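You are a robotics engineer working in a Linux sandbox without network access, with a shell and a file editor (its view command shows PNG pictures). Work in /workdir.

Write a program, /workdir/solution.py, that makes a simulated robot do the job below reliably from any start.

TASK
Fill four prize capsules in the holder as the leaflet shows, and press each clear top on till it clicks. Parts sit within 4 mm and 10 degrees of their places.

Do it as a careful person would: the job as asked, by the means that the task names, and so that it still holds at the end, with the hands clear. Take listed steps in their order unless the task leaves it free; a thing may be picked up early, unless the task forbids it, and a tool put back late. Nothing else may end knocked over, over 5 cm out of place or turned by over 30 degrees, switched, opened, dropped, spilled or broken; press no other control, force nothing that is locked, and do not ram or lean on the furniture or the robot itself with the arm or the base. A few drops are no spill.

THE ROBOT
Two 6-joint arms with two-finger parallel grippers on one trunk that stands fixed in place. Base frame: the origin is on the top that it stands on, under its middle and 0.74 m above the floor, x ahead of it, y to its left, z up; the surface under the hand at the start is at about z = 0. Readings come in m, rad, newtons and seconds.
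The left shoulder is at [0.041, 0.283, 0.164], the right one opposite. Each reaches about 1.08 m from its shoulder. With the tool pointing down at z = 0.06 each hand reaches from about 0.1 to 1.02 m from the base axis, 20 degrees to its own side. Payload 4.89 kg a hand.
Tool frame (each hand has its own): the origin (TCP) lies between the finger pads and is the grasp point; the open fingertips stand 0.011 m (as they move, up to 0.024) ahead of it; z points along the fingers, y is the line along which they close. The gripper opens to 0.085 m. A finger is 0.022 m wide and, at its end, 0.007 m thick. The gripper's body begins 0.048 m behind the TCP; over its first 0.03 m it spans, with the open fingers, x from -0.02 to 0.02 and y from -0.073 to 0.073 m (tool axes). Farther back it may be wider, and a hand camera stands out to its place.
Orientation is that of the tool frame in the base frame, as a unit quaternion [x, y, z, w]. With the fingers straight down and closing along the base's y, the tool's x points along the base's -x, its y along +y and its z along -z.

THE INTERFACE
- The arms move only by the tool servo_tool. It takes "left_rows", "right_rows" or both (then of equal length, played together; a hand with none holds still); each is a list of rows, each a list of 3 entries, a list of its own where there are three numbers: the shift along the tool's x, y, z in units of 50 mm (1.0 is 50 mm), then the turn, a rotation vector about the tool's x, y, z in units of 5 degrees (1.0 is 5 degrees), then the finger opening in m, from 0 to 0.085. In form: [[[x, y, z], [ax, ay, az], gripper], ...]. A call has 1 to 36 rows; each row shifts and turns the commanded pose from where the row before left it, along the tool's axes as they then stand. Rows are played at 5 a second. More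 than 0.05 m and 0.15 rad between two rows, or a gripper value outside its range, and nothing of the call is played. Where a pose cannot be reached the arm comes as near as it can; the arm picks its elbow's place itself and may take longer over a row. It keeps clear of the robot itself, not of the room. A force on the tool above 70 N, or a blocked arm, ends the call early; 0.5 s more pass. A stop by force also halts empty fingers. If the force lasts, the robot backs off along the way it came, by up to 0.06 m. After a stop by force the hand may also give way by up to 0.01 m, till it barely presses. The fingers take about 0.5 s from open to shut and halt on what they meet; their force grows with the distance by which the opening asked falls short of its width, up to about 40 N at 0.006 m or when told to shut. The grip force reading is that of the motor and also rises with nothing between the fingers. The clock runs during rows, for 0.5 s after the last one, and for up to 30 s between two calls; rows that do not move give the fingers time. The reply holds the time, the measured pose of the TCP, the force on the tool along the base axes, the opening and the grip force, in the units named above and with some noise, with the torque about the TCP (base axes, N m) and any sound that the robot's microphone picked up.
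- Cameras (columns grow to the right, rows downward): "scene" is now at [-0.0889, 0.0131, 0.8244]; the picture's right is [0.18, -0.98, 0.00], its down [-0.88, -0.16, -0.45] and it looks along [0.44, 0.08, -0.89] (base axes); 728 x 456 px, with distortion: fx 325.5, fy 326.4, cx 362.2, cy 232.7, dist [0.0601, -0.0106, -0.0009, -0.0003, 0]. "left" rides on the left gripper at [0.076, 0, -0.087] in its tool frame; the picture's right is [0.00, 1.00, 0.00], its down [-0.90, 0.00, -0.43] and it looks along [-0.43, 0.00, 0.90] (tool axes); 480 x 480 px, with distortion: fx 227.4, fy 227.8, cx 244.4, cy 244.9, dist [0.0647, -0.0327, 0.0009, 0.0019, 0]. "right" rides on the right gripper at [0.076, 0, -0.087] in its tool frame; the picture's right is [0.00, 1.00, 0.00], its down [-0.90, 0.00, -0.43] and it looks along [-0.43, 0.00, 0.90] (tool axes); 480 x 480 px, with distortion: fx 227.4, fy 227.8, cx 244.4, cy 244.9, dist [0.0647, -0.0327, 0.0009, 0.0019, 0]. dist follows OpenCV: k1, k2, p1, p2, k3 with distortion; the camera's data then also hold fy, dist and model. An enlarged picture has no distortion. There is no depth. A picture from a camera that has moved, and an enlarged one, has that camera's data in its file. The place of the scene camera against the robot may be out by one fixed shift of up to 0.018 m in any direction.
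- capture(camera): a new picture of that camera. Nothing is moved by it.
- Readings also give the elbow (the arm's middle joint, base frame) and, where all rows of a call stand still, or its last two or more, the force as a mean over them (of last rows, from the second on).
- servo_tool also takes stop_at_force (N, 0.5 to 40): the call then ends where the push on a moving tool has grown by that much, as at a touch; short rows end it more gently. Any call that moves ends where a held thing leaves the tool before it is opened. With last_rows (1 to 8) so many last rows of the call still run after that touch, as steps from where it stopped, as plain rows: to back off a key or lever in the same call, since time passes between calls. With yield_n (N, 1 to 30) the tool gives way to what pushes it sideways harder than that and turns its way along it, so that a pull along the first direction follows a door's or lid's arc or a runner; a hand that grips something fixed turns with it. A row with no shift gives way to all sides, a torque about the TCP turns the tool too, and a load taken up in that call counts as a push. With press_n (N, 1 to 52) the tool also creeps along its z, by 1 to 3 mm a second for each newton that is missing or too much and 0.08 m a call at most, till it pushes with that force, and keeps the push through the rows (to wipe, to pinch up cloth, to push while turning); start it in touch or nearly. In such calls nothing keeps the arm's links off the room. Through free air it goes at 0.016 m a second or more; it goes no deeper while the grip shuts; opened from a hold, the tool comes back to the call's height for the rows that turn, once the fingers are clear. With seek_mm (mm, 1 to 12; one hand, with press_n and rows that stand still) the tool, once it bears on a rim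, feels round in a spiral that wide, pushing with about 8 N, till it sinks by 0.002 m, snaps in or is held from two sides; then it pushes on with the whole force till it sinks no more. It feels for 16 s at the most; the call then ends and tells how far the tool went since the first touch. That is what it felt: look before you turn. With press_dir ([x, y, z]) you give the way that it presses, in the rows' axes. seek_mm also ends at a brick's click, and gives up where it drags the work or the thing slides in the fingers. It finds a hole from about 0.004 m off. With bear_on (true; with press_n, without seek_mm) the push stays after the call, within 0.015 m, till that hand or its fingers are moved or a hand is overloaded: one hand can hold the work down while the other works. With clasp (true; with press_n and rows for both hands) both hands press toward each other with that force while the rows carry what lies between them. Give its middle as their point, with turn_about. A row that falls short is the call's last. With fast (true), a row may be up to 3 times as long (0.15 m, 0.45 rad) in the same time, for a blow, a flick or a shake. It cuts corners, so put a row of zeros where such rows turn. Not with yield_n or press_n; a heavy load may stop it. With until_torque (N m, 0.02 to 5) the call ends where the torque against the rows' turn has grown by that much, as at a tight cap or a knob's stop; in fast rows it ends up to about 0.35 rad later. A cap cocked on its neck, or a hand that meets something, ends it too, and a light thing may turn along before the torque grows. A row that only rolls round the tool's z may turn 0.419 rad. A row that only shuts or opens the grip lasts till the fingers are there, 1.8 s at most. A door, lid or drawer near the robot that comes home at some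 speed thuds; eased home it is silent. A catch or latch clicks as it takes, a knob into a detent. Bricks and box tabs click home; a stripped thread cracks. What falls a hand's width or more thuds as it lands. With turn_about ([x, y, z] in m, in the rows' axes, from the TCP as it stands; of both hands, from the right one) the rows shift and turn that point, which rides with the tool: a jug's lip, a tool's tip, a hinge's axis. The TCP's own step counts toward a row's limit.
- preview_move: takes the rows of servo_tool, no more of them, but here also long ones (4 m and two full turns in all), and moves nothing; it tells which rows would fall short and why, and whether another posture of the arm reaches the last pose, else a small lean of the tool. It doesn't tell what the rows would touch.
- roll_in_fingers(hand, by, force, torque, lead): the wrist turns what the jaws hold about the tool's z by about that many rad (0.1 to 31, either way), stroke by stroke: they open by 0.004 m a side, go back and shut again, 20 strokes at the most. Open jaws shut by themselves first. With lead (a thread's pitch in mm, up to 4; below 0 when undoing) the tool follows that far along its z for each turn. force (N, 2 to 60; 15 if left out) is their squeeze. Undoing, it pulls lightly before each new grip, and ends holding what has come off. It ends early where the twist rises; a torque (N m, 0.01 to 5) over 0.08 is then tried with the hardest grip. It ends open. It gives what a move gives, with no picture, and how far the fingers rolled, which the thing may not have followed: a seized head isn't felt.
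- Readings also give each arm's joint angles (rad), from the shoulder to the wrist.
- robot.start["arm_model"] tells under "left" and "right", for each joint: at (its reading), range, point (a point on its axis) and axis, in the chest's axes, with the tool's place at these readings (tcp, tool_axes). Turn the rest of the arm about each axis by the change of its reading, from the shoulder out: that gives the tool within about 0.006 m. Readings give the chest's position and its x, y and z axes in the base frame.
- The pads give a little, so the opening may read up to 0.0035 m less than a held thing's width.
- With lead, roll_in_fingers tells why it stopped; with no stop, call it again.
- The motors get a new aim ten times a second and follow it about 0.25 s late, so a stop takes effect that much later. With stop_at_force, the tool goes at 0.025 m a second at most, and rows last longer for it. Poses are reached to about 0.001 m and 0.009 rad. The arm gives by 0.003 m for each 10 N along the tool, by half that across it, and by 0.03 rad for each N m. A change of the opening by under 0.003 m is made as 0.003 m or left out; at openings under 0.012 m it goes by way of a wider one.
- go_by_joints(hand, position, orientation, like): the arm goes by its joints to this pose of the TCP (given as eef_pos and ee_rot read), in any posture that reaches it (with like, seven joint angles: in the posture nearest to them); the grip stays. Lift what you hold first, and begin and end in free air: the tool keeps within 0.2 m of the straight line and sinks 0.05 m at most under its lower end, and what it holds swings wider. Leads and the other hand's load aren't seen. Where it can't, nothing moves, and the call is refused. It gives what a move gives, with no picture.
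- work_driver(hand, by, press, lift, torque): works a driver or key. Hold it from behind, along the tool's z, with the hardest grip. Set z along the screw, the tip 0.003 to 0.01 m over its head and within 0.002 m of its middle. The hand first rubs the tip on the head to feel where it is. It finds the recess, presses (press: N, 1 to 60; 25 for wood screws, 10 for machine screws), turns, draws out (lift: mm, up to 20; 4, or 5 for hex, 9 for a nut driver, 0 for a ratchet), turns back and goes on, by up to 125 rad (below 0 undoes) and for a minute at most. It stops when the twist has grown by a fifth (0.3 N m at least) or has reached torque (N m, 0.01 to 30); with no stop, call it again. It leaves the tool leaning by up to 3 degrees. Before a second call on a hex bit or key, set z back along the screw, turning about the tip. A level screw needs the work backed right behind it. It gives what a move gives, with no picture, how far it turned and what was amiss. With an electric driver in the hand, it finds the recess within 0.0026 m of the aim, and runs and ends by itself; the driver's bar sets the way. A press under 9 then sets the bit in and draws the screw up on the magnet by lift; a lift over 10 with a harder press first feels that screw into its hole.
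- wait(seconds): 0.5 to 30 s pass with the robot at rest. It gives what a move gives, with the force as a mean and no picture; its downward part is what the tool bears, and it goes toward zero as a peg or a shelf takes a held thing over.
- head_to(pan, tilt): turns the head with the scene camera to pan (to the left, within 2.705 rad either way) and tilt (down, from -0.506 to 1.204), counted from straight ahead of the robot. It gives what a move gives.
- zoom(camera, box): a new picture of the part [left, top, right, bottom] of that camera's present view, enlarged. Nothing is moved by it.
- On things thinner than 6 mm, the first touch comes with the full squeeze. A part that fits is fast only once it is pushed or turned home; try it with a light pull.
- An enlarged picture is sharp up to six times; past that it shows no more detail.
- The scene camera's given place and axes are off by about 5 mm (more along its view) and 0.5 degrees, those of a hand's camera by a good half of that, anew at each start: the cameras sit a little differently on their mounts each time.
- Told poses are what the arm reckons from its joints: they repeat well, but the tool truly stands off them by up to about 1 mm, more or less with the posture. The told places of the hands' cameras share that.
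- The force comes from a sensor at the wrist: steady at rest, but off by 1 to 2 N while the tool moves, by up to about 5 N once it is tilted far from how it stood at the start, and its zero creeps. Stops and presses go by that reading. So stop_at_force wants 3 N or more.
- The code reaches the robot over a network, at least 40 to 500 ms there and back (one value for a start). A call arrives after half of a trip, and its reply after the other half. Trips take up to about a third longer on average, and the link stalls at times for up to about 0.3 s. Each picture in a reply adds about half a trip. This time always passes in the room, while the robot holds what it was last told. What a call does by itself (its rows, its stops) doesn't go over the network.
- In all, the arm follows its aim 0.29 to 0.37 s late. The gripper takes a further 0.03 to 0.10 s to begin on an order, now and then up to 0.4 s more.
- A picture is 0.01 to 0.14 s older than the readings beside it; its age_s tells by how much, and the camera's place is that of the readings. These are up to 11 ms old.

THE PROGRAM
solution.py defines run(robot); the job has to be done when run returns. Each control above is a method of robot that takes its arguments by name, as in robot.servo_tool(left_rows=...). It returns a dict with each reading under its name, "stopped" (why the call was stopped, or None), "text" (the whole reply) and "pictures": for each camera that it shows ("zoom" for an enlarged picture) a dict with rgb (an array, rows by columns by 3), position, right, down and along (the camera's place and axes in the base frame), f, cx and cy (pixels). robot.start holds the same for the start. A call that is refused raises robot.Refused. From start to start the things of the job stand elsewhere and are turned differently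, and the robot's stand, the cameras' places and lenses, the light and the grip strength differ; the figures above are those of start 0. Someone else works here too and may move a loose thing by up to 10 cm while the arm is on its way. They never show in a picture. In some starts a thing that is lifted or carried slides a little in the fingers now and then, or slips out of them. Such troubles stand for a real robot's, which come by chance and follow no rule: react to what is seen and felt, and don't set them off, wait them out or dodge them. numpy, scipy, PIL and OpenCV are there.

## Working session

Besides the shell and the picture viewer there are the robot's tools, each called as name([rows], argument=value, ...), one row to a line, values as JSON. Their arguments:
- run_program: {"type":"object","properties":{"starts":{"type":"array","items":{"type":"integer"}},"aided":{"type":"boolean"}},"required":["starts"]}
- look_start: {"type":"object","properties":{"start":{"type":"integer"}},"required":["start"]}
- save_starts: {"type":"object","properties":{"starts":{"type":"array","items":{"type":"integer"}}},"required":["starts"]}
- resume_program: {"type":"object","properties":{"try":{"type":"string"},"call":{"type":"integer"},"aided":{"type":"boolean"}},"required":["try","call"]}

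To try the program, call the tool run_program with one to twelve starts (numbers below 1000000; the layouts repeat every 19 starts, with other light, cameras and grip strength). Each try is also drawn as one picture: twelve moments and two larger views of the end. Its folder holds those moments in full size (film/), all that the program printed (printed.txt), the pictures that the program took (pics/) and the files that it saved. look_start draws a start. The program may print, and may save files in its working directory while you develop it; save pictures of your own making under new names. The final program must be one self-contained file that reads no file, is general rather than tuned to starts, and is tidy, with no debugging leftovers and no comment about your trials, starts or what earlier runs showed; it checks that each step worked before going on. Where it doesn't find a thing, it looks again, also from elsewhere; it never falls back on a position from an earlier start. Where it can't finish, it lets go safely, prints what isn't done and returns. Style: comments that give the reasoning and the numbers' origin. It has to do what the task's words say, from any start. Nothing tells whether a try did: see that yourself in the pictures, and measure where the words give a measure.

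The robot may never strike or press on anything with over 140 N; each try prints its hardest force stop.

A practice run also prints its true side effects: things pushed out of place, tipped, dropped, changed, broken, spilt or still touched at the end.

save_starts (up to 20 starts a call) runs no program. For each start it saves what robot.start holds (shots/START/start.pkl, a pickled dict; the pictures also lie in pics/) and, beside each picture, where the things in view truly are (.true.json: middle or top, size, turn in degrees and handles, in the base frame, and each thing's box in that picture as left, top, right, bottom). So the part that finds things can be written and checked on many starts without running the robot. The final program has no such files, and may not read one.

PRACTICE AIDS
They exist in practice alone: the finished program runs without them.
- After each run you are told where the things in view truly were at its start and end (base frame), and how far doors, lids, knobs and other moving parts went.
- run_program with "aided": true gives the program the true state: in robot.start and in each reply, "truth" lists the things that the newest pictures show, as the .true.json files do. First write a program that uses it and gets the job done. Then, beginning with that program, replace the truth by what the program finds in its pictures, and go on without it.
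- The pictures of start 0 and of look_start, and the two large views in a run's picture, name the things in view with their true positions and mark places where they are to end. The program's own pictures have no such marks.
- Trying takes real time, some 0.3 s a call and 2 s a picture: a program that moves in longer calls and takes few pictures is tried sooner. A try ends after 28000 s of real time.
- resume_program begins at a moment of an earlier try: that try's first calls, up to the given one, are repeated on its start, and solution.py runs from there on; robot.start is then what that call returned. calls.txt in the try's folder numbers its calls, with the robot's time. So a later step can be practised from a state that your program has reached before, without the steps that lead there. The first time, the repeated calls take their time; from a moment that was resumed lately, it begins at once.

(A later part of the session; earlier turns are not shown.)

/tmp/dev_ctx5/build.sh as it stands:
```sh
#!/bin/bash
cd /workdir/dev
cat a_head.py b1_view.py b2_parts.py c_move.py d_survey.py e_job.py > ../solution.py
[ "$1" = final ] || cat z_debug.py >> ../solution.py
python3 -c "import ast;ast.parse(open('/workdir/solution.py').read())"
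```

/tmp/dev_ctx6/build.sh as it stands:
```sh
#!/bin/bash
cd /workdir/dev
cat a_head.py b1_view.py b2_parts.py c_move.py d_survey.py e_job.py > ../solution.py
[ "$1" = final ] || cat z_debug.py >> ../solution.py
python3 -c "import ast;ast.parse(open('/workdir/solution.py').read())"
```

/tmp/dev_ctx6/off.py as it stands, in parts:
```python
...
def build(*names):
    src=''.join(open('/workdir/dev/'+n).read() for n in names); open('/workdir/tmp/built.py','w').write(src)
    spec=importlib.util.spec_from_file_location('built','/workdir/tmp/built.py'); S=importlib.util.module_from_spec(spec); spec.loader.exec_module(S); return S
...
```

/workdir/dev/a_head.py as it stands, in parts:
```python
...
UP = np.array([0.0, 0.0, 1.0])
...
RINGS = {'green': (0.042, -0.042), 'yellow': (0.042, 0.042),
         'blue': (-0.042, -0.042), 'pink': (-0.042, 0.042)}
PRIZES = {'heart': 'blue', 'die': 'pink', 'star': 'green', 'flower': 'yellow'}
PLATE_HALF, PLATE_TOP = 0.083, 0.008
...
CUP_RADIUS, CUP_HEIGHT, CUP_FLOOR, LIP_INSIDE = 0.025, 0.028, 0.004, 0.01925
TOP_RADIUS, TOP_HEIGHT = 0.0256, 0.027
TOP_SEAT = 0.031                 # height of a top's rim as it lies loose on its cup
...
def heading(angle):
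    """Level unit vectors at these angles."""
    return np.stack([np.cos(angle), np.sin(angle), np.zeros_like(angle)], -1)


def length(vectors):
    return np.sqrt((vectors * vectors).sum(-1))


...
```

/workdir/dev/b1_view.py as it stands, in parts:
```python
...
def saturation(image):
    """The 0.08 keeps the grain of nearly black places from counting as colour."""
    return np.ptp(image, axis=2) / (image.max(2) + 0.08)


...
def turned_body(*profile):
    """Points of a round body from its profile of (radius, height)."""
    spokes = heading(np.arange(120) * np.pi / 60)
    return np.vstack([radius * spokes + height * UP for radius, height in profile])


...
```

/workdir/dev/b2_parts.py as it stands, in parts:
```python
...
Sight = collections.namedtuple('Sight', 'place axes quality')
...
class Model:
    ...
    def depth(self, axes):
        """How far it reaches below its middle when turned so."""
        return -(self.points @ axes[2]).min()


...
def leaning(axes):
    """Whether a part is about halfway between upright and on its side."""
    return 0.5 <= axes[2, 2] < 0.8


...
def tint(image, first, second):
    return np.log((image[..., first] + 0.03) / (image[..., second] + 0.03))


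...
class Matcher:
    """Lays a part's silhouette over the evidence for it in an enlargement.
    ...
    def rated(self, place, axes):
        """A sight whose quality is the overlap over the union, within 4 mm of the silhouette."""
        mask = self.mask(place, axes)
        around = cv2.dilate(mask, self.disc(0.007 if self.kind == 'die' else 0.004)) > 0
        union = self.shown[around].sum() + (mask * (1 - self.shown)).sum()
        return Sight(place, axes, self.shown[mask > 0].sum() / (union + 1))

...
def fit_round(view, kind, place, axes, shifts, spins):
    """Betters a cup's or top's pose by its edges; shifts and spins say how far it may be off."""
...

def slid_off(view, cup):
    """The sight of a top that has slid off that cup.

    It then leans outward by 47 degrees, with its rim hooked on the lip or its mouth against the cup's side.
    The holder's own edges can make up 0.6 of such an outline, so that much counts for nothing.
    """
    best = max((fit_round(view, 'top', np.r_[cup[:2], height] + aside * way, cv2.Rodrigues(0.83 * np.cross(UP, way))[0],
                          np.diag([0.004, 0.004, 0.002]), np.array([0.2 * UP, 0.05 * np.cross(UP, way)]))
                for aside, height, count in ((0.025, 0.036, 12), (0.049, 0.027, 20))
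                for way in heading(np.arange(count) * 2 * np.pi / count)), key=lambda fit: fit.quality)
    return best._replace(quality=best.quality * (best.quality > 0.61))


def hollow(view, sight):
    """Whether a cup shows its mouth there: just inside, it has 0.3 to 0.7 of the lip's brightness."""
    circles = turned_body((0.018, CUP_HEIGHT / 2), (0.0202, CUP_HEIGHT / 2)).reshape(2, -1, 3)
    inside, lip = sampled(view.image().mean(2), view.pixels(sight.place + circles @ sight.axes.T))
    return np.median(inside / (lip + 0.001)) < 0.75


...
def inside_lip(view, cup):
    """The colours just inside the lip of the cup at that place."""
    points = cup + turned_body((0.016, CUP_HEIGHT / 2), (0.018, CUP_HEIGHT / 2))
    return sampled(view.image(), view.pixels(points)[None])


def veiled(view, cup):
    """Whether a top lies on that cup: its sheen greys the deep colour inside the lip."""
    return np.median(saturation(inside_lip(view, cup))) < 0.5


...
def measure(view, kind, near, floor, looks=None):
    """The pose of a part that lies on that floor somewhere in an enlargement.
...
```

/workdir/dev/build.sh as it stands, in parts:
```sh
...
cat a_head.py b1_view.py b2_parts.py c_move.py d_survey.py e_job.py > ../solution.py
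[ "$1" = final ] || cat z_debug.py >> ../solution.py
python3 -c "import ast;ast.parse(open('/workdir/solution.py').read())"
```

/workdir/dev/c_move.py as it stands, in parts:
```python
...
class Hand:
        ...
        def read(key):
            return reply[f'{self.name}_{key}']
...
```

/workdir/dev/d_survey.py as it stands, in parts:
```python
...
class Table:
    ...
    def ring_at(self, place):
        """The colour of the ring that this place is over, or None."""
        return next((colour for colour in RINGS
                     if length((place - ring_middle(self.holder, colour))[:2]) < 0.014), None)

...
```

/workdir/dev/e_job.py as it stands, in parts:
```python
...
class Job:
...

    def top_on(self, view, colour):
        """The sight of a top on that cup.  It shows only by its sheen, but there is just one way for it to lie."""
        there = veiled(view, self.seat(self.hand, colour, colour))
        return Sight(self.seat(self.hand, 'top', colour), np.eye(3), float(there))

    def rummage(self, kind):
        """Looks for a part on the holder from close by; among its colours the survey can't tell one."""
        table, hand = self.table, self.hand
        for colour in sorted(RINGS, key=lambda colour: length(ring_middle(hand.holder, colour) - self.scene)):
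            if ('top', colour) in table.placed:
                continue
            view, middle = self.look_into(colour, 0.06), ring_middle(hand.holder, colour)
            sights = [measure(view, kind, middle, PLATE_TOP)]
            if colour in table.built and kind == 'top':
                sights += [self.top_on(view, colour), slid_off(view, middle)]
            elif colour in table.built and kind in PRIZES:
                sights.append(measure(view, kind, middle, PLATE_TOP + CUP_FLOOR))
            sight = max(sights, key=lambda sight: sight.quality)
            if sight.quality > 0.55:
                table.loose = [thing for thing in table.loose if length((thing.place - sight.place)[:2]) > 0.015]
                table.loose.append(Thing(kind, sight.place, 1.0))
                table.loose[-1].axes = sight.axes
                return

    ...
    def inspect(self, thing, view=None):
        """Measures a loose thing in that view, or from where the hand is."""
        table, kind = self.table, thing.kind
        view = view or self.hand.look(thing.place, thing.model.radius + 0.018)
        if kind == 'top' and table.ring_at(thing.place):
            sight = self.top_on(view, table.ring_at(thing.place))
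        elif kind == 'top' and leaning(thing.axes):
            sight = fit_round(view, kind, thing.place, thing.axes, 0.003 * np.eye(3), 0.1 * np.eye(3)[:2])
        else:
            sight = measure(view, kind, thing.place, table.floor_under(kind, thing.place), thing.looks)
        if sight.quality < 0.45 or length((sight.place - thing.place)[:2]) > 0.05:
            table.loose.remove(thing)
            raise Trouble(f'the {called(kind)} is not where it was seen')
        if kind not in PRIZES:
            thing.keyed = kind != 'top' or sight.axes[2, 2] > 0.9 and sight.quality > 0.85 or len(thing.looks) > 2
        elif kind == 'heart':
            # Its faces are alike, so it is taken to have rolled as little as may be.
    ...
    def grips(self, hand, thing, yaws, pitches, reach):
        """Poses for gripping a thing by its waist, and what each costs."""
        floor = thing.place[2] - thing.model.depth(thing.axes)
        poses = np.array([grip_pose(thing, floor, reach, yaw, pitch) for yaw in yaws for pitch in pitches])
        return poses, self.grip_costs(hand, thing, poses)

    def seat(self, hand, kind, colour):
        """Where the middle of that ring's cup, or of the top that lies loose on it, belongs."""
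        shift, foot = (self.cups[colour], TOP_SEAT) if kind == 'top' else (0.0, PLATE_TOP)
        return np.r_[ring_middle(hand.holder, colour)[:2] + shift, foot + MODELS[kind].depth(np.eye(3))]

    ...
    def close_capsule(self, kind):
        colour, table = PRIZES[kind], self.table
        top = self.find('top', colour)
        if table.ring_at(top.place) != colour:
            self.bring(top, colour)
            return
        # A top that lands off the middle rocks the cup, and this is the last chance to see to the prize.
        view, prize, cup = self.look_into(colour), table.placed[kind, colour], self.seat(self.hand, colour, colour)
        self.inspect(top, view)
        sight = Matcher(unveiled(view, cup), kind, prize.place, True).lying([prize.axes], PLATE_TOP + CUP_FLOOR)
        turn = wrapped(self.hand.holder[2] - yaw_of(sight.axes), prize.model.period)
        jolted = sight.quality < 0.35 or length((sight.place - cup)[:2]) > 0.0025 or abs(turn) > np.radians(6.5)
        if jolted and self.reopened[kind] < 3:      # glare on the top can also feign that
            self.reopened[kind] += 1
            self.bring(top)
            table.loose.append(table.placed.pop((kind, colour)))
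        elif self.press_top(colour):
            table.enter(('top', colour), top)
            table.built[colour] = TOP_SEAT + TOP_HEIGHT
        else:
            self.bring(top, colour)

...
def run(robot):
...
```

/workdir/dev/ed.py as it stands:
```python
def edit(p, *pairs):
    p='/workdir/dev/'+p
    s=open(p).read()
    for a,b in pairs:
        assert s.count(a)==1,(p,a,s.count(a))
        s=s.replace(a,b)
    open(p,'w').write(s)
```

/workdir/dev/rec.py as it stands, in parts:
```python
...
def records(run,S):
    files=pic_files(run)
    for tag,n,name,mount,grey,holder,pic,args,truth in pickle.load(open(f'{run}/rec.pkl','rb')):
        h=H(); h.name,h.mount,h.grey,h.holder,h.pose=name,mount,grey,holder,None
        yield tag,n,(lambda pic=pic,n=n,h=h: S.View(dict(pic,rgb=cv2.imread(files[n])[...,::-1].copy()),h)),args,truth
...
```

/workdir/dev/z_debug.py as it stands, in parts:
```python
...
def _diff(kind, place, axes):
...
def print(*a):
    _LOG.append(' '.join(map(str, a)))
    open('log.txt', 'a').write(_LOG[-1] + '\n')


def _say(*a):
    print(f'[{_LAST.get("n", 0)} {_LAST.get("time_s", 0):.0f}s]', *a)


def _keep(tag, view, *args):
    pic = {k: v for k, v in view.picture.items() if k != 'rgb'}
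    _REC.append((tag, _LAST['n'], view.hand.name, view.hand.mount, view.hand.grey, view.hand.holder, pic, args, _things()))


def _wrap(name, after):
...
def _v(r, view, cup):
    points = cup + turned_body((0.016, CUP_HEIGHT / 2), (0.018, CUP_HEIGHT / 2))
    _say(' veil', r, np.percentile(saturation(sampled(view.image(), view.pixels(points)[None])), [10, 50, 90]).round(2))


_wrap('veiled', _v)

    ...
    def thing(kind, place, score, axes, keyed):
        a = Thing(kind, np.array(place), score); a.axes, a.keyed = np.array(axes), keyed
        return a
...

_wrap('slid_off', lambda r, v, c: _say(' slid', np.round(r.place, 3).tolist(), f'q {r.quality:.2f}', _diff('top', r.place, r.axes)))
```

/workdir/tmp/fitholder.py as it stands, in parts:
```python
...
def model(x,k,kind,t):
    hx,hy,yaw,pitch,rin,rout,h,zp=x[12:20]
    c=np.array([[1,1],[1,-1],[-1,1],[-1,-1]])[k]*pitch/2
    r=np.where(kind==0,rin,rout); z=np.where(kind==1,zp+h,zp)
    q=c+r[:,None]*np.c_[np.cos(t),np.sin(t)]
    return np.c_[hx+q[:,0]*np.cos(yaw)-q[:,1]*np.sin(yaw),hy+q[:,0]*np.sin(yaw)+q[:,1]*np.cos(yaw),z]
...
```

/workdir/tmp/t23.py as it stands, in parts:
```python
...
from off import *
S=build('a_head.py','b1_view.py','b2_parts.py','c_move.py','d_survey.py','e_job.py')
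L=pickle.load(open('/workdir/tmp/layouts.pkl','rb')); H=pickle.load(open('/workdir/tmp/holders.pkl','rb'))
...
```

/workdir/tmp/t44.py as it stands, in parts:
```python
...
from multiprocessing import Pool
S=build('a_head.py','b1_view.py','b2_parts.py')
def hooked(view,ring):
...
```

```bash
cd /workdir/dev; PYTHONPATH=. python3 - <<'E'
from ed import edit
import re
s=open('b2_parts.py').read()
a=s.index('def slid_off'); b=s.index('def hollow')
open('b2_parts.py','w').write(s[:a]+s[b:])
edit('b2_parts.py',
('''    """Whether a part is about halfway between upright and on its side."""
    return 0.5 <= axes[2, 2] < 0.8
''','''    """Whether a part is tilted by 30 to 60 degrees."""
    return 0.5 <= axes[2, 2] < 0.87
'''),
('''def veiled(view, cup):
    """Whether a top lies on that cup: its sheen greys the deep colour inside the lip."""
    return np.median(saturation(inside_lip(view, cup))) < 0.5
''','''def leaning_top(view, guesses):
    """The best pose of a leaning top from those guesses of (place, axes), by both its edges and its tint."""
    matcher = Matcher(view, 'top', guesses[0][0], True)
    fits = [fit_round(view, 'top', *guess, np.diag([0.004, 0.004, 0.002]), 0.12 * np.eye(3)[:2]) for guess in guesses]
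    return max((fit._replace(quality=0.6 * fit.quality + 0.4 * matcher.rated(*fit[:2]).quality) for fit in fits),
               key=lambda fit: fit.quality)


def top_at(view, cup):
    """The sight of a top that lies on that cup or has slid aside.  Its sheen greys the deep colour inside the lip.

    One that has slid leans outward by some 47 degrees.  Dipped into the cup it veils three quarters
    of the lip, hooked on the lip nearly half, and down on the plate against the cup's side nothing.
    """
    veil = saturation(inside_lip(view, cup)).reshape(2, -1).mean(0) < 0.5
    share = veil.mean()
    if share > 0.85:
        return Sight(np.r_[cup[:2], TOP_SEAT + TOP_HEIGHT / 2], np.eye(3), 1.0)
    aside, height = (0.013, 0.04) if share > 0.62 else (0.025, 0.036) if share > 0.3 else (0.049, 0.027)
    ways = heading(np.arange(20) * np.pi / 10)
    if share > 0.3:
        ways = ways[np.argsort(-ways @ turned_body((1, 0))[veil].sum(0))[:3]]
    sight = leaning_top(view, [(np.r_[cup[:2], height] + aside * way, cv2.Rodrigues(0.83 * np.cross(UP, way))[0])
                               for way in ways])
    return sight._replace(quality=sight.quality + 0.2 * (share > 0.3))
'''))
edit('e_job.py',
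('''    def top_on(self, view, colour):
        """The sight of a top on that cup.  It shows only by its sheen, but there is just one way for it to lie."""
        there = veiled(view, self.seat(self.hand, colour, colour))
        return Sight(self.seat(self.hand, 'top', colour), np.eye(3), float(there))

''',''),
('''            if colour in table.built and kind == 'top':
                sights += [self.top_on(view, colour), slid_off(view, middle)]
            elif colour in table.built and kind in PRIZES:
                sights.append(measure(view, kind, middle, PLATE_TOP + CUP_FLOOR))
''','''            if colour in table.built and kind not in RINGS:
                sights.append(top_at(view, self.seat(hand, colour, colour)) if kind == 'top' else
                              measure(view, kind, middle, PLATE_TOP + CUP_FLOOR))
'''),
('''        if kind == 'top' and table.ring_at(thing.place):
            sight = self.top_on(view, table.ring_at(thing.place))
        elif kind == 'top' and leaning(thing.axes):
            sight = fit_round(view, kind, thing.place, thing.axes, 0.003 * np.eye(3), 0.1 * np.eye(3)[:2])
''','''        ring = table.ring_at(thing.place)
        if kind == 'top' and ring in table.built:
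            sight = top_at(view, self.seat(self.hand, ring, ring))
        elif kind == 'top' and leaning(thing.axes):
            sight = leaning_top(view, [(thing.place, thing.axes)])
'''),
('''        floor = thing.place[2] - thing.model.depth(thing.axes)
        poses = np.array([grip_pose''','''        floor = thing.place[2] - thing.model.depth(thing.axes)
        if leaning(thing.axes):     # a deep grip would take the cup that it leans on as well
            reach = min(reach, 0.003)
        poses = np.array([grip_pose'''),
('''        jolted = sight.quality < 0.35 or length((sight.place - cup)[:2]) > 0.0025 or abs(turn) > np.radians(6.5)
        if jolted and self.reopened[kind] < 3:      # glare on the top can also feign that
''','''        jolted = sight.quality < 0.35 or length((sight.place - cup)[:2]) > 0.0025 or abs(turn) > np.radians(6.5)
        if leaning(top.axes) or jolted and self.reopened[kind] < 3:      # glare on the top can also feign a jolt
'''))
s=open('z_debug.py').read()
s=s[:s.index("\n\n_wrap('slid_off'")]
s=s.replace("""    _say(' veil', r, np.perc""","""    _keep('top', view, 'top', np.r_[cup[:2], PLATE_TOP]); _say(' veil', f'{r.quality:.2f}', _diff('top', r.place, r.axes), np.perc""").replace("_wrap('veiled', _v)","_wrap('top_at', _v)")
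s+="""

_wrap('leaning_top', lambda r, v, g: len(g) == 1 and _say(' lean', np.round(r.place, 3).tolist(), f'q {r.quality:.2f}', _diff('top', r.place, r.axes)))
"""
open('z_debug.py','w').write(s)
E
cd ..; cat > tmp/t45.py <<'E'
import sys,glob,itertools,time; sys.path.insert(0,'/workdir/dev')
from off import *; import rec
from multiprocessing import Pool
S=build('a_head.py','b1_view.py','b2_parts.py')
def one(run):
    out=[]; done=set()
    for tag,n,view,args,truth in rec.records(run,S):
        if tag in('top','lie') and args[0]=='top' and n not in done and abs(args[1][2]-S.PLATE_TOP)<1e-6 and truth:
            done.add(n); v=view(); ring=args[1]; s=S.top_at(v,ring+0.014*S.UP)
            t=[a for a in truth or [] if 'top' in a['name']]; t=min(t,key=lambda a:np.linalg.norm(a['centre']-ring)) if t else None
            if t is None: continue
            lean=25<t['tilt']<70 and np.hypot(*(np.array(t['centre'])-ring)[:2])<0.06
            if lean or s.quality>0.45:
                r=S.leaning_top(v,[s[:2]])
                out.append(f"{'LEAN' if lean else '    '} {run[-12:]} {n} q {s.quality:.2f} refit {r.quality:.2f} err {np.linalg.norm(s.place-t['centre'])*1e3:.0f} tilt {np.degrees(np.arccos(s.axes[2,2])):.0f}/{t['tilt']}")
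    return out
if __name__=='__main__':
  print('\n'.join(sum(Pool(2).map(one,sorted(glob.glob('/workdir/runs/06[34]_*'))+['/workdir/runs/059_start116'],1),[])))
E
time python3 tmp/t45.py
```

```text
LEAN 063_start150 497 q 0.71 refit 0.75 err 2 tilt 46/45
LEAN 063_start150 500 q 0.56 refit 0.57 err 2 tilt 48/45
LEAN 063_start150 503 q 0.71 refit 0.74 err 2 tilt 46/45
LEAN 063_start150 522 q 0.80 refit 0.61 err 0 tilt 46/47
LEAN 063_start150 525 q 0.91 refit 0.72 err 1 tilt 46/47
LEAN 063_start150 528 q 0.82 refit 0.61 err 1 tilt 46/47
     063_start153 345 q 1.00 refit 0.70 err 2 tilt 0/0
     063_start153 348 q 1.00 refit 0.59 err 2 tilt 0/0
     063_start153 351 q 1.00 refit 0.70 err 2 tilt 0/0
LEAN 063_start153 367 q 0.75 refit 0.55 err 1 tilt 46/49
LEAN 063_start153 370 q 0.68 refit 0.48 err 1 tilt 47/49
LEAN 063_start153 373 q 0.68 refit 0.53 err 1 tilt 46/49
     064_start150 380 q 0.51 refit 0.53 err 213 tilt 46/180
     064_start150 443 q 0.48 refit 0.50 err 238 tilt 48/180
     064_start150 449 q 0.46 refit 0.48 err 127 tilt 49/0
LEAN 064_start150 548 q 0.73 refit 0.58 err 2 tilt 49/54
LEAN 064_start150 566 q 0.83 refit 0.65 err 1 tilt 53/56
     064_start153 410 q 0.54 refit 0.57 err 121 tilt 47/0
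LEAN 064_start153 429 q 0.67 refit 0.47 err 5 tilt 46/45
     064_start153 483 q 0.47 refit 0.51 err 32 tilt 48/176
     064_start154 387 q 0.53 refit 0.53 err 181 tilt 48/180
     064_start154 447 q 0.46 refit 0.45 err 193 tilt 50/0
LEAN 064_start154 520 q 0.54 refit 0.44 err 1 tilt 45/35
     064_start155 400 q 0.51 refit 0.51 err 114 tilt 50/180
     064_start155 406 q 0.45 refit 0.41 err 177 tilt 48/180
LEAN 064_start155 428 q 0.57 refit 0.61 err 2 tilt 45/46
     064_start155 431 q 0.46 refit 0.43 err 115 tilt 48/46
LEAN 064_start155 461 q 0.56 refit 0.56 err 9 tilt 47/34
     064_start155 464 q 0.46 refit 0.47 err 134 tilt 48/4
     064_start155 467 q 0.53 refit 0.54 err 77 tilt 48/34
LEAN 064_start156 399 q 0.72 refit 0.64 err 1 tilt 46/48
     064_start156 534 q 0.46 refit 0.46 err 149 tilt 47/0
LEAN 064_start157 404 q 0.85 refit 0.71 err 1 tilt 44/44
LEAN 059_start116 383 q 0.84 refit 0.63 err 0 tilt 47/49
     059_start116 464 q 0.51 refit 0.54 err 117 tilt 48/111
     059_start116 489 q 0.48 refit 0.44 err 107 tilt 48/111
     059_start116 528 q 0.51 refit 0.51 err 120 tilt 48/157
     059_start116 605 q 0.47 refit 0.46 err 122 tilt 48/157
real	0m29.177s
user	0m49.997s
sys	0m0.272s
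```

```bash
cd /workdir/dev; PYTHONPATH=. python3 - <<'E'
from ed import edit
edit('b2_parts.py',("0.12 * np.eye(3)[:2]) for guess in guesses]","0.15 * np.eye(3)[:2]) for guess in guesses]"),("sight.quality + 0.2 * (share > 0.3)","sight.quality + 0.25 * (share > 0.3)"))
E
cd ..; python3 tmp/t45.py | awk '$1=="LEAN" || $4>0.52'; dev/build.sh; echo "CHAOS.update(top=0.9, most=2, within=(0.008,0.035), seed=2, cap=1100)" >> solution.py
```

```text
LEAN 063_start150 497 q 0.72 refit 0.77 err 2 tilt 46/45
LEAN 063_start150 500 q 0.52 refit 0.56 err 17 tilt 47/45
LEAN 063_start150 503 q 0.72 refit 0.76 err 2 tilt 46/45
LEAN 063_start150 522 q 0.86 refit 0.61 err 0 tilt 46/47
LEAN 063_start150 525 q 0.95 refit 0.71 err 1 tilt 46/47
LEAN 063_start150 528 q 0.86 refit 0.61 err 1 tilt 46/47
     063_start153 345 q 1.00 refit 0.70 err 2 tilt 0/0
     063_start153 348 q 1.00 refit 0.59 err 2 tilt 0/0
     063_start153 351 q 1.00 refit 0.71 err 2 tilt 0/0
LEAN 063_start153 367 q 0.79 refit 0.55 err 1 tilt 47/49
LEAN 063_start153 370 q 0.79 refit 0.53 err 1 tilt 48/49
LEAN 063_start153 373 q 0.77 refit 0.54 err 1 tilt 47/49
     064_start150 380 q 0.54 refit 0.54 err 213 tilt 45/180
LEAN 064_start150 548 q 0.84 refit 0.63 err 1 tilt 51/54
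LEAN 064_start150 566 q 0.88 refit 0.65 err 1 tilt 53/56
     064_start153 410 q 0.55 refit 0.55 err 121 tilt 47/0
LEAN 064_start153 429 q 0.75 refit 0.50 err 5 tilt 46/45
     064_start154 387 q 0.54 refit 0.55 err 181 tilt 47/180
LEAN 064_start154 520 q 0.73 refit 0.61 err 1 tilt 36/35
LEAN 064_start155 428 q 0.56 refit 0.66 err 2 tilt 46/46
LEAN 064_start155 461 q 0.56 refit 0.54 err 9 tilt 47/34
     064_start155 467 q 0.54 refit 0.51 err 77 tilt 48/34
LEAN 064_start156 399 q 0.81 refit 0.65 err 1 tilt 47/48
LEAN 064_start157 404 q 0.95 refit 0.71 err 1 tilt 43/44
LEAN 059_start116 383 q 0.89 refit 0.62 err 0 tilt 47/49
```

run_program(starts=[155,157,158,159,160,161,162,163], aided=true)

```text
start 155: the program ran to its end; ended at 995 s after 592 calls; force stops 0; side effects: none; picture: runs/065_start155/film.png
truly, at the start (base frame, m): capsule cup middle [0.395, 0.407, 0.014], turned 124.0 degrees; dice prize middle [0.292, -0.045, 0.009], turned -151.0 degrees; capsule cup middle [0.135, 0.232, 0.014], turned 149.0 degrees; heart prize middle [0.431, -0.128, 0.008], turned -64.0 degrees; capsule cup middle [0.164, 0.033, 0.014], turned 13.0 degrees; flower prize middle [0.229, 0.415, 0.008], turned -4.0 degrees; capsule cup middle [0.418, 0.095, 0.014], turned -144.0 degrees; star prize middle [0.392, -0.018, 0.008], turned -9.0 degrees; capsule top middle [0.179, -0.099, 0.014], turned 154.0 degrees; capsule top middle [0.376, -0.261, 0.014], turned -129.0 degrees; capsule top middle [0.343, -0.121, 0.014], turned -174.0 degrees; capsule top middle [0.014, -0.111, 0.014], turned -171.0 degrees; leaflet middle [0.585, 0.082, 0.133], turned -89.0 degrees; twine reel middle [0.62, -0.43, 0.03], turned -100.0 degrees; twine reel middle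 [0.62, 0.53, 0.03], turned 180.0 degrees
truly, at the end (base frame, m): capsule cup middle [0.248, 0.092, 0.022], turned 121.0 degrees; dice prize middle [0.247, 0.091, 0.021], turned -91.0 degrees; capsule cup middle [0.248, 0.008, 0.022], turned 147.0 degrees; heart prize middle [0.248, 0.008, 0.02], turned -92.0 degrees; capsule cup middle [0.332, 0.092, 0.022], turned 15.0 degrees; flower prize middle [0.334, 0.093, 0.02], turned -88.0 degrees; capsule cup middle [0.332, 0.007, 0.022], turned -154.0 degrees; star prize middle [0.334, 0.007, 0.02], turned -90.0 degrees; capsule top middle [0.332, 0.007, 0.044], turned 154.0 degrees; capsule top middle [0.248, 0.008, 0.044], turned -131.0 degrees; capsule top middle [0.332, 0.092, 0.044], turned -114.0 degrees; capsule top middle [0.248, 0.092, 0.044], turned -171.0 degrees; case cover middle [0.392, 0.738, 0.058], turned -90.0 degrees; drip board middle [0.251, 0.76, 0.003], turned -90.0 degrees; twine reel middle [0.61, 0.64, 0.03], turned -140.0 degrees; twine reel middle [0.62, 0.53, 0.03], turned 180.0 degrees

start 157: the program ran to its end; ended at 1187 s after 643 calls; force stops 0; side effects: none; picture: runs/065_start157/film.png
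truly, at the start (base frame, m): capsule cup middle [0.221, 0.322, 0.014], turned 162.0 degrees; dice prize middle [0.316, 0.298, 0.009], turned 26.0 degrees; capsule cup middle [0.116, 0.025, 0.014], turned 158.0 degrees; heart prize middle [0.417, -0.049, 0.008], turned 54.0 degrees; capsule cup middle [0.434, 0.183, 0.014], turned 110.0 degrees; flower prize middle [0.319, 0.208, 0.008], turned 0.0 degrees; capsule cup middle [0.105, 0.185, 0.014], turned -38.0 degrees; star prize middle [0.347, -0.044, 0.008], turned 86.0 degrees; capsule top middle [0.296, -0.141, 0.014], turned 21.0 degrees; capsule top middle [0.246, -0.281, 0.014], turned 178.0 degrees; capsule top middle [0.462, -0.25, 0.014], turned -139.0 degrees; leaflet middle [0.584, 0.05, 0.133], turned -90.0 degrees; twine reel middle [0.62, 0.53, 0.03], turned 180.0 degrees; twine reel middle [0.61, 0.64, 0.03], turned -140.0 degrees; twine reel middle [0.62, -0.43, 0.03], turned -100.0 degrees
truly, at the end (base frame, m): capsule cup middle [0.248, 0.092, 0.022], turned 163.0 degrees; capsule cup middle [0.248, 0.008, 0.022], turned 157.0 degrees; heart prize middle [0.248, 0.007, 0.02], turned -90.0 degrees; capsule top middle [0.332, 0.009, 0.044], turned -15.0 degrees; capsule top middle [0.248, 0.092, 0.044], turned 177.0 degrees; capsule top middle [0.248, 0.008, 0.044], turned -139.0 degrees; case cover middle [0.392, 0.738, 0.058], turned -90.0 degrees; drip board middle [0.251, 0.76, 0.003], turned -90.0 degrees; twine reel middle [0.61, 0.64, 0.03], turned -140.0 degrees; twine reel middle [0.62, 0.53, 0.03], turned 180.0 degrees

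start 158: the program ran to its end; ended at 919 s after 609 calls; force stops 0; side effects: none; picture: runs/065_start158/film.png
truly, at the start (base frame, m): capsule cup middle [0.254, 0.293, 0.014], turned -11.0 degrees; dice prize middle [0.398, -0.003, 0.009], turned -44.0 degrees; capsule cup middle [0.413, 0.13, 0.014], turned 61.0 degrees; heart prize middle [0.16, -0.271, 0.008], turned 94.0 degrees; capsule cup middle [0.463, 0.275, 0.014], turned 21.0 degrees; capsule cup middle [0.24, 0.128, 0.014], turned -10.0 degrees; star prize middle [0.453, -0.122, 0.008], turned -70.0 degrees; capsule top middle [0.379, -0.156, 0.014], turned 6.0 degrees; capsule top middle [0.223, -0.315, 0.014], turned 44.0 degrees; capsule top middle [0.402, -0.283, 0.014], turned -118.0 degrees; capsule top middle [0.266, -0.204, 0.014], turned -21.0 degrees; leaflet middle [0.586, -0.019, 0.133], turned -91.0 degrees; twine reel middle [0.62, -0.48, 0.03], turned -100.0 degrees; twine reel middle [0.62, 0.48, 0.03], turned 180.0 degrees
truly, at the end (base frame, m): capsule cup middle [0.248, 0.042, 0.022], turned -11.0 degrees; dice prize middle [0.249, 0.042, 0.021], turned -89.0 degrees; capsule cup middle [0.248, -0.041, 0.022], turned 61.0 degrees; heart prize middle [0.248, -0.041, 0.02], turned -90.0 degrees; capsule cup middle [0.332, 0.042, 0.022], turned 23.0 degrees; flower prize middle [0.336, 0.041, 0.02], turned -89.0 degrees; capsule cup middle [0.332, -0.042, 0.022], turned -10.0 degrees; star prize middle [0.333, -0.042, 0.02], turned -89.0 degrees; capsule top middle [0.332, 0.042, 0.044], turned 2.0 degrees; capsule top middle [0.248, 0.042, 0.044], turned 75.0 degrees; capsule top middle [0.248, -0.041, 0.044], turned -118.0 degrees; capsule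 top middle [0.332, -0.042, 0.044], turned -11.0 degrees; case cover middle [0.392, 0.688, 0.058], turned -90.0 degrees; twine reel middle [0.61, 0.59, 0.03], turned -140.0 degrees

start 159: the program ran to its end; ended at 1201 s after 801 calls; force stops 0; side effects: none; picture: runs/065_start159/film.png
truly, at the start (base frame, m): capsule cup middle [0.378, 0.124, 0.014], turned 148.0 degrees; dice prize middle [0.159, 0.094, 0.009], turned 150.0 degrees; capsule cup middle [0.218, 0.058, 0.014], turned 102.0 degrees; heart prize middle [0.42, -0.243, 0.008], turned -51.0 degrees; capsule cup middle [0.163, -0.203, 0.014], turned 6.0 degrees; flower prize middle [0.198, -0.026, 0.008], turned 19.0 degrees; capsule cup middle [0.256, 0.276, 0.014], turned -87.0 degrees; capsule top middle [0.294, -0.287, 0.014], turned 80.0 degrees; capsule top middle [0.19, -0.291, 0.014], turned 175.0 degrees; capsule top middle [0.422, -0.003, 0.014], turned -148.0 degrees; capsule top middle [0.275, -0.422, 0.014], turned -141.0 degrees; leaflet middle [0.586, -0.156, 0.133], turned -91.0 degrees; twine reel middle [0.62, -0.58, 0.03], turned -100.0 degrees; twine reel middle [0.62, 0.38, 0.03], turned -180.0 degrees
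truly, at the end (base frame, m): capsule cup middle [0.248, -0.058, 0.022], turned 150.0 degrees; dice prize middle [0.249, -0.056, 0.021], turned -90.0 degrees; capsule cup middle [0.248, -0.142, 0.022], turned 103.0 degrees; heart prize middle [0.248, -0.142, 0.02], turned -90.0 degrees; capsule cup middle [0.333, -0.058, 0.022], turned 0.0 degrees; flower prize middle [0.331, -0.058, 0.02], turned -14.0 degrees; capsule cup middle [0.332, -0.142, 0.022], turned -113.0 degrees; star prize middle [0.334, -0.142, 0.02], turned -90.0 degrees; capsule top middle [0.332, -0.142, 0.044], turned 62.0 degrees; capsule top middle [0.248, -0.058, 0.044], turned 175.0 degrees; capsule top middle [0.333, -0.058, 0.044], turned -118.0 degrees; capsule top middle [0.248, -0.142, 0.044], turned -145.0 degrees; case cover middle [0.392, 0.588, 0.058], turned -90.0 degrees; drip board middle [0.251, 0.61, 0.003], turned -90.0 degrees; taper case middle [0.257, 0.85, 0.007], turned -90.0 degrees; taper insert middle [0.375, 0.85, 0.008], turned -90.0 degrees

start 160: the program ran to its end; ended at 1182 s after 743 calls; force stops 0; side effects: none; picture: runs/065_start160/film.png
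truly, at the start (base frame, m): capsule cup middle [0.343, 0.021, 0.014], turned 48.0 degrees; dice prize middle [0.179, 0.119, 0.009], turned 175.0 degrees; capsule cup middle [0.258, 0.314, 0.014], turned -37.0 degrees; heart prize middle [0.362, -0.253, 0.008], turned 47.0 degrees; capsule cup middle [0.351, 0.114, 0.014], turned -2.0 degrees; flower prize middle [0.382, 0.223, 0.008], turned 168.0 degrees; capsule cup middle [0.269, 0.126, 0.014], turned -161.0 degrees; star prize middle [0.356, -0.146, 0.008], turned 65.0 degrees; capsule top middle [0.096, -0.003, 0.014], turned 41.0 degrees; capsule top middle [0.329, -0.403, 0.014], turned 121.0 degrees; capsule top middle [0.075, -0.177, 0.014], turned 85.0 degrees; leaflet middle [0.512, -0.094, 0.133], turned -90.0 degrees; twine reel middle [0.57, -0.53, 0.03], turned -100.0 degrees
truly, at the end (base frame, m): capsule cup middle [0.198, -0.008, 0.022], turned 48.0 degrees; dice prize middle [0.199, -0.009, 0.021], turned -90.0 degrees; capsule cup middle [0.199, -0.092, 0.022], turned -59.0 degrees; heart prize middle [0.197, -0.091, 0.02], turned -90.0 degrees; capsule cup middle [0.282, -0.008, 0.022], turned -55.0 degrees; flower prize middle [0.283, -0.007, 0.02], turned -91.0 degrees; capsule cup middle [0.282, -0.092, 0.022], turned -161.0 degrees; star prize middle [0.281, -0.092, 0.02], turned -91.0 degrees; capsule top middle [0.199, -0.092, 0.044], turned -75.0 degrees; capsule top middle [0.198, -0.008, 0.044], turned 49.0 degrees; capsule top middle [0.282, -0.092, 0.044], turned 121.0 degrees; capsule top middle [0.282, -0.008, 0.044], turned 85.0 degrees; case cover middle [0.342, 0.638, 0.058], turned -90.0 degrees; twine reel middle [0.57, -0.53, 0.03], turned -100.0 degrees; taper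 insert middle [0.325, 0.9, 0.008], turned -90.0 degrees

start 161: the program ran to its end; ended at 1237 s after 754 calls; force stops 0; side effects: none; picture: runs/065_start161/film.png
truly, at the start (base frame, m): capsule cup middle [0.096, 0.054, 0.014], turned -147.0 degrees; dice prize middle [0.371, -0.236, 0.009], turned -158.0 degrees; capsule cup middle [0.228, -0.158, 0.014], turned -80.0 degrees; heart prize middle [0.132, -0.108, 0.008], turned -31.0 degrees; capsule cup middle [0.31, -0.165, 0.014], turned -88.0 degrees; flower prize middle [0.39, -0.124, 0.008], turned 153.0 degrees; capsule cup middle [0.272, 0.338, 0.014], turned 42.0 degrees; star prize middle [0.159, 0.08, 0.008], turned -174.0 degrees; capsule top middle [0.172, -0.351, 0.014], turned -137.0 degrees; capsule top middle [0.29, -0.342, 0.014], turned -176.0 degrees; capsule top middle [0.368, -0.321, 0.014], turned -161.0 degrees; capsule top middle [0.081, -0.21, 0.014], turned -9.0 degrees; leaflet middle [0.534, -0.021, 0.133], turned -90.0 degrees; twine reel middle [0.57, 0.43, 0.03], turned 180.0 degrees; twine reel middle [0.57, -0.53, 0.03], turned -100.0 degrees
truly, at the end (base frame, m): capsule cup middle [0.198, -0.008, 0.022], turned -148.0 degrees; dice prize middle [0.198, -0.008, 0.021], turned -89.0 degrees; capsule cup middle [0.198, -0.092, 0.022], turned -80.0 degrees; heart prize middle [0.198, -0.091, 0.02], turned -90.0 degrees; capsule cup middle [0.282, -0.008, 0.022], turned -90.0 degrees; flower prize middle [0.284, -0.007, 0.02], turned -90.0 degrees; capsule cup middle [0.282, -0.092, 0.022], turned 31.0 degrees; star prize middle [0.284, -0.091, 0.02], turned -88.0 degrees; capsule top middle [0.198, -0.008, 0.044], turned -139.0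 degrees; capsule top middle [0.282, -0.092, 0.044], turned -146.0 degrees; capsule top middle [0.282, -0.008, 0.044], turned -141.0 degrees; capsule top middle [0.198, -0.092, 0.044], turned -74.0 degrees; case cover middle [0.342, 0.638, 0.058], turned -90.0 degrees; twine reel middle [0.57, -0.53, 0.03], turned -100.0 degrees; twine reel middle [0.57, 0.43, 0.03], turned 180.0 degrees; taper insert middle [0.325, 0.9, 0.008], turned -90.0 degrees

start 162: the program ran to its end; ended at 1026 s after 624 calls; force stops 0; side effects: none; picture: runs/065_start162/film.png
truly, at the start (base frame, m): capsule cup middle [0.196, 0.06, 0.014], turned 178.0 degrees; dice prize middle [0.184, 0.187, 0.009], turned 4.0 degrees; capsule cup middle [0.394, -0.153, 0.014], turned 163.0 degrees; heart prize middle [0.318, -0.26, 0.008], turned 104.0 degrees; capsule cup middle [0.292, 0.243, 0.014], turned -7.0 degrees; flower prize middle [0.087, 0.213, 0.008], turned -26.0 degrees; capsule cup middle [0.322, 0.136, 0.014], turned -41.0 degrees; star prize middle [0.261, -0.272, 0.008], turned 31.0 degrees; capsule top middle [0.132, -0.146, 0.014], turned -171.0 degrees; capsule top middle [0.296, -0.408, 0.014], turned 158.0 degrees; capsule top middle [0.414, -0.022, 0.014], turned -69.0 degrees; capsule top middle [0.463, -0.345, 0.014], turned 80.0 degrees; leaflet middle [0.584, -0.074, 0.133], turned -88.0 degrees; twine reel middle [0.62, -0.53, 0.03], turned -100.0 degrees
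truly, at the end (base frame, m): capsule cup middle [0.247, -0.009, 0.022], turned 179.0 degrees; dice prize middle [0.249, -0.009, 0.021], turned -88.0 degrees; capsule cup middle [0.248, -0.092, 0.022], turned 163.0 degrees; heart prize middle [0.247, -0.091, 0.02], turned -90.0 degrees; capsule cup middle [0.332, -0.008, 0.022], turned -7.0 degrees; flower prize middle [0.333, -0.008, 0.02], turned -85.0 degrees; capsule cup middle [0.332, -0.092, 0.022], turned -40.0 degrees; star prize middle [0.333, -0.091, 0.02], turned -89.0 degrees; capsule top middle [0.332, -0.008, 0.044], turned -170.0 degrees; capsule top middle [0.247, -0.009, 0.044], turned 158.0 degrees; capsule top middle [0.248, -0.092, 0.044], turned 130.0 degrees; capsule top middle [0.332, -0.092, 0.044], turned 90.0 degrees; case cover middle [0.392, 0.638, 0.058], turned -90.0 degrees; twine reel middle [0.61, 0.54, 0.03], turned -140.0 degrees; twine reel middle [0.62, -0.53, 0.03], turned -100.0 degrees

start 163: the program ran to its end; ended at 974 s after 659 calls; force stops 0; side effects: none; picture: runs/065_start163/film.png
truly, at the start (base frame, m): capsule cup middle [0.307, 0.253, 0.014], turned -103.0 degrees; dice prize middle [0.423, 0.107, 0.009], turned -139.0 degrees; capsule cup middle [0.213, 0.374, 0.014], turned -99.0 degrees; heart prize middle [0.43, 0.0, 0.008], turned -42.0 degrees; capsule cup middle [0.413, 0.388, 0.014], turned 30.0 degrees; flower prize middle [0.406, 0.258, 0.008], turned 28.0 degrees; capsule cup middle [0.398, 0.167, 0.014], turned 2.0 degrees; star prize middle [0.202, 0.243, 0.008], turned 28.0 degrees; capsule top middle [0.344, -0.178, 0.014], turned -138.0 degrees; capsule top middle [0.507, -0.101, 0.014], turned 80.0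 degrees; capsule top middle [0.086, 0.078, 0.014], turned -80.0 degrees; capsule top middle [0.281, -0.058, 0.014], turned 84.0 degrees; leaflet middle [0.577, 0.189, 0.133], turned -92.0 degrees; twine reel middle [0.62, 0.58, 0.03], turned 180.0 degrees; twine reel middle [0.62, -0.38, 0.03], turned -100.0 degrees; twine reel middle [0.61, 0.69, 0.03], turned -140.0 degrees
truly, at the end (base frame, m): capsule cup middle [0.248, 0.142, 0.022], turned -104.0 degrees; dice prize middle [0.248, 0.142, 0.021], turned -90.0 degrees; capsule cup middle [0.249, 0.058, 0.022], turned -148.0 degrees; heart prize middle [0.248, 0.056, 0.02], turned -93.0 degrees; capsule cup middle [0.332, 0.143, 0.022], turned 30.0 degrees; flower prize middle [0.333, 0.142, 0.02], turned -89.0 degrees; capsule cup middle [0.332, 0.057, 0.022], turned 0.0 degrees; star prize middle [0.334, 0.057, 0.02], turned -90.0 degrees; capsule top middle [0.249, 0.058, 0.044], turned -77.0 degrees; capsule top middle [0.332, 0.057, 0.044], turned 80.0 degrees; capsule top middle [0.248, 0.142, 0.044], turned -80.0 degrees; capsule top middle [0.332, 0.143, 0.044], turned 66.0 degrees; case cover middle [0.392, 0.788, 0.058], turned -90.0 degrees; drip board middle [0.251, 0.81, 0.003], turned -90.0 degrees; twine reel middle [0.62, 0.58, 0.03], turned 180.0 degrees; twine reel middle [0.61, 0.69, 0.03], turned -140.0 degrees
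```

```bash
cd /workdir; python3 tmp/s2.py 065 | cut -c1-230; grep -n "flower" runs/065_start159/log.txt | cut -c1-170 | tail -22
```

```text
== 065_start155
   [349] CHAOS top [0.043 0.039] | .53 117mm 0/180 | 0.39 | .39 144mm 0/180 | 0.45 | .64 195mm 0/0 | 0.51 | .68 1mm 180/180 | .74 1mm 180/180 | .65 1mm 180/180 | .59 0mm 180/180 | 375 pick top
   [409] CHAOS top [0.042 0.042] | .45 25mm 0/44 | 0.94 | 429 pick top
   Trying again: the top slipped out of the fing | .90 1mm 0/0 | 563 pick top
   [0 0s] VERDICT h 0.0 -2, d 1.7 -1, s 1.3 0, f 1.3 2
== 065_start157
   [389] CHAOS top [ 0.043 -0.045] | T:the right hand cannot get to [ | .65 nt | .63 nt | .61 nt | .58 nt | 409 pick top
   [440] CHAOS top [ 0.043 -0.042] | .44 15mm 0/48 | 1.04 | 460 pick top
   [0 0s] VERDICT h 1.0 0, d 1.4 0, s 0.1 0, f 1.3 1
== 065_start158
   [355] CHAOS top [0.042 0.042] | .43 86mm 0/0 | 1.00 | 1.00 | 1.00 | 369 pick top
   [418] CHAOS top [0.043 0.042] | .48 75mm 0/0 | 1.00 | 1.00 | 1.00 | 432 pick top
   [0 0s] VERDICT h 1.0 0, d 1.4 1, s 0.1 1, f 3.1 1
== 065_start159
   Trying again: the flower slipped out of the f | .85 4mm 90/90 | .90 1mm 90/90 | 328 cup yellow
   [497] CHAOS top [0.044 0.044] | .39 59mm 0/48 | 0.82 | 517 pick top
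   [578] CHAOS top [ 0.042 -0.042] | T:the right hand cannot get to [ | .64 nt | .61 nt | .72 nt | .59 nt | 597 pick top
   Trying again: the top slipped out of the fing | .93 1mm 0/0 | 757 pick top
   [0 0s] VERDICT h 0.0 0, d 2.4 0, s 0.9 0, f 2.1 76, BAD yellow flower 2.1 yaw 76 tilt 0
== 065_start160
   [364] CHAOS top [0.042 0.045] | T:the left hand cannot get to [  | .66 1mm 180/180 | .65 1mm 180/180 | .65 0mm 180/180 | .57 1mm 180/180 | 384 pick top
   [418] CHAOS top [0.041 0.042] | .50 26mm 0/45 | 0.91 | 438 pick top
   [0 0s] VERDICT h 1.4 0, d 1.7 0, s 2.1 -1, f 1.0 -1
== 065_start161
   [443] CHAOS top [0.042 0.042] | .46 55mm 0/180 | 0.37 | .38 181mm 0/0 | 0.39 | .57 210mm 180/180 | 0.54 | .63 1mm 180/180 | .81 1mm 180/180 | .66 1mm 180/180 | .64 1mm 180/180 | 469 pick top
   [508] CHAOS top [0.041 0.042] | .41 145mm 0/0 | 0.36 | .43 271mm 0/0 | 0.40 | .39 185mm 0/0 | 0.36 | 0.28 | .91 0mm 0/0 | 530 pick top
   [0 0s] VERDICT h 1.0 0, d 1.0 1, s 1.3 2, f 1.3 0
== 065_start162
   [366] CHAOS top [0.042 0.043] | .36 nt | 0.30 | .53 nt | 0.45 | .35 nt | 0.36 | 0.31 | .68 nt | .66 nt | .64 nt | .60 nt | 395 pick top
   [429] CHAOS top [0.042 0.043] | .42 85mm 0/180 | 0.33 | .55 175mm 0/0 | 0.55 | .57 10mm 0/180 | .70 0mm 180/180 | .64 2mm 180/180 | .59 1mm 180/180 | 452 pick top
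   [0 0s] VERDICT h 1.4 0, d 1.7 2, s 1.0 1, f 0.1 5
== 065_start163
   Trying again: the top slipped out of the fing | .85 1mm 0/0 | 341 pick top
   [384] CHAOS top [ 0.041 -0.042] | .49 15mm 180/49 | 1.00 | 404 pick top
   [437] CHAOS top [ 0.043 -0.041] | .54 nt | 0.47 | .38 nt | 0.44 | .57 nt | 0.51 | .66 nt | .63 nt | .60 nt | .59 nt | 463 pick top
   [0 0s] VERDICT h 2.0 -3, d 1.0 0, s 1.3 0, f 0.1 1
103:[357 546s]  lie flower r [0.328, -0.058, 0.021] q 0.89 err [-0.2, -0.9, 0.4] yaw -0 tilt 90/90
106:[367 557s]  lie flower r [0.33, -0.056, 0.021] q 0.90 err [-0.1, -0.5, 0.4] yaw -0 tilt 90/90
109:[377 568s]  lie flower r [0.331, -0.052, 0.021] q 0.91 err [-0.1, -1.3, 0.4] yaw -0 tilt 90/90
110:[377 568s] TOPPLE flower [-1.0, -0.03, 0.0]
113:[386 580s]  lie flower r [0.329, -0.053, 0.021] q 0.91 err [-0.1, -1.7, 0.4] yaw -1 tilt 90/90
116:[396 592s]  lie flower r [0.33, -0.052, 0.021] q 0.92 err [-0.0, -0.9, 0.4] yaw -1 tilt 90/90
119:[406 603s]  lie flower r [0.33, -0.052, 0.021] q 0.91 err [0.2, -0.9, 0.4] yaw 0 tilt 90/90
120:[406 603s] TOPPLE flower [-1.0, -0.02, 0.0]
123:[415 615s]  lie flower r [0.332, -0.057, 0.021] q 0.91 err [-0.3, -0.8, 0.4] yaw -1 tilt 90/90
125:Trying again: the flower will not stay in the middle of its cup.
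127:[426 628s] note 1 top(0.19,-0.29)1.1 top(0.30,-0.29)1.1 top(0.28,-0.42)1.0 flower(0.33,-0.06)1.0 top(0.42,-0.00)1.1
129:[429 631s]  lie flower r [0.335, -0.058, 0.021] q 0.91 err [-1.0, -1.1, 0.4] yaw -2 tilt 90/90
132:[440 644s]  lie flower r [0.338, -0.06, 0.021] q 0.90 err [-1.1, -0.9, 0.4] yaw -1 tilt 90/90
133:[440 644s] TOPPLE flower [-0.96, 0.27, 0.0]
136:[449 656s]  lie flower r [0.338, -0.061, 0.021] q 0.89 err [-1.0, -1.0, 0.4] yaw -0 tilt 90/90
137:[449 656s] TOPPLE flower [-0.97, 0.25, -0.0]
140:[458 668s]  lie flower r [0.337, -0.059, 0.021] q 0.90 err [-1.5, -1.4, 0.4] yaw 1 tilt 90/90
141:[458 668s] TOPPLE flower [-0.98, 0.18, 0.0]
144:[467 680s]  lie flower r [0.329, -0.061, 0.019] q 0.79 err [-1.1, -0.8, -0.0] yaw 1 tilt 0/0
147:[477 692s]  lie flower r [0.332, -0.058, 0.019] q 0.80 err [-1.1, -1.1, -0.0] yaw -72 tilt 0/0
179:[559 821s]  under flower q 0.62 off 1.5 turn -5 err [-0.2, 0.2, -0.0] yaw -71 tilt 0/0
268:[0 0s] VERDICT h 0.0 0, d 2.4 0, s 0.9 0, f 2.1 76, BAD yellow flower 2.1 yaw 76 tilt 0
```

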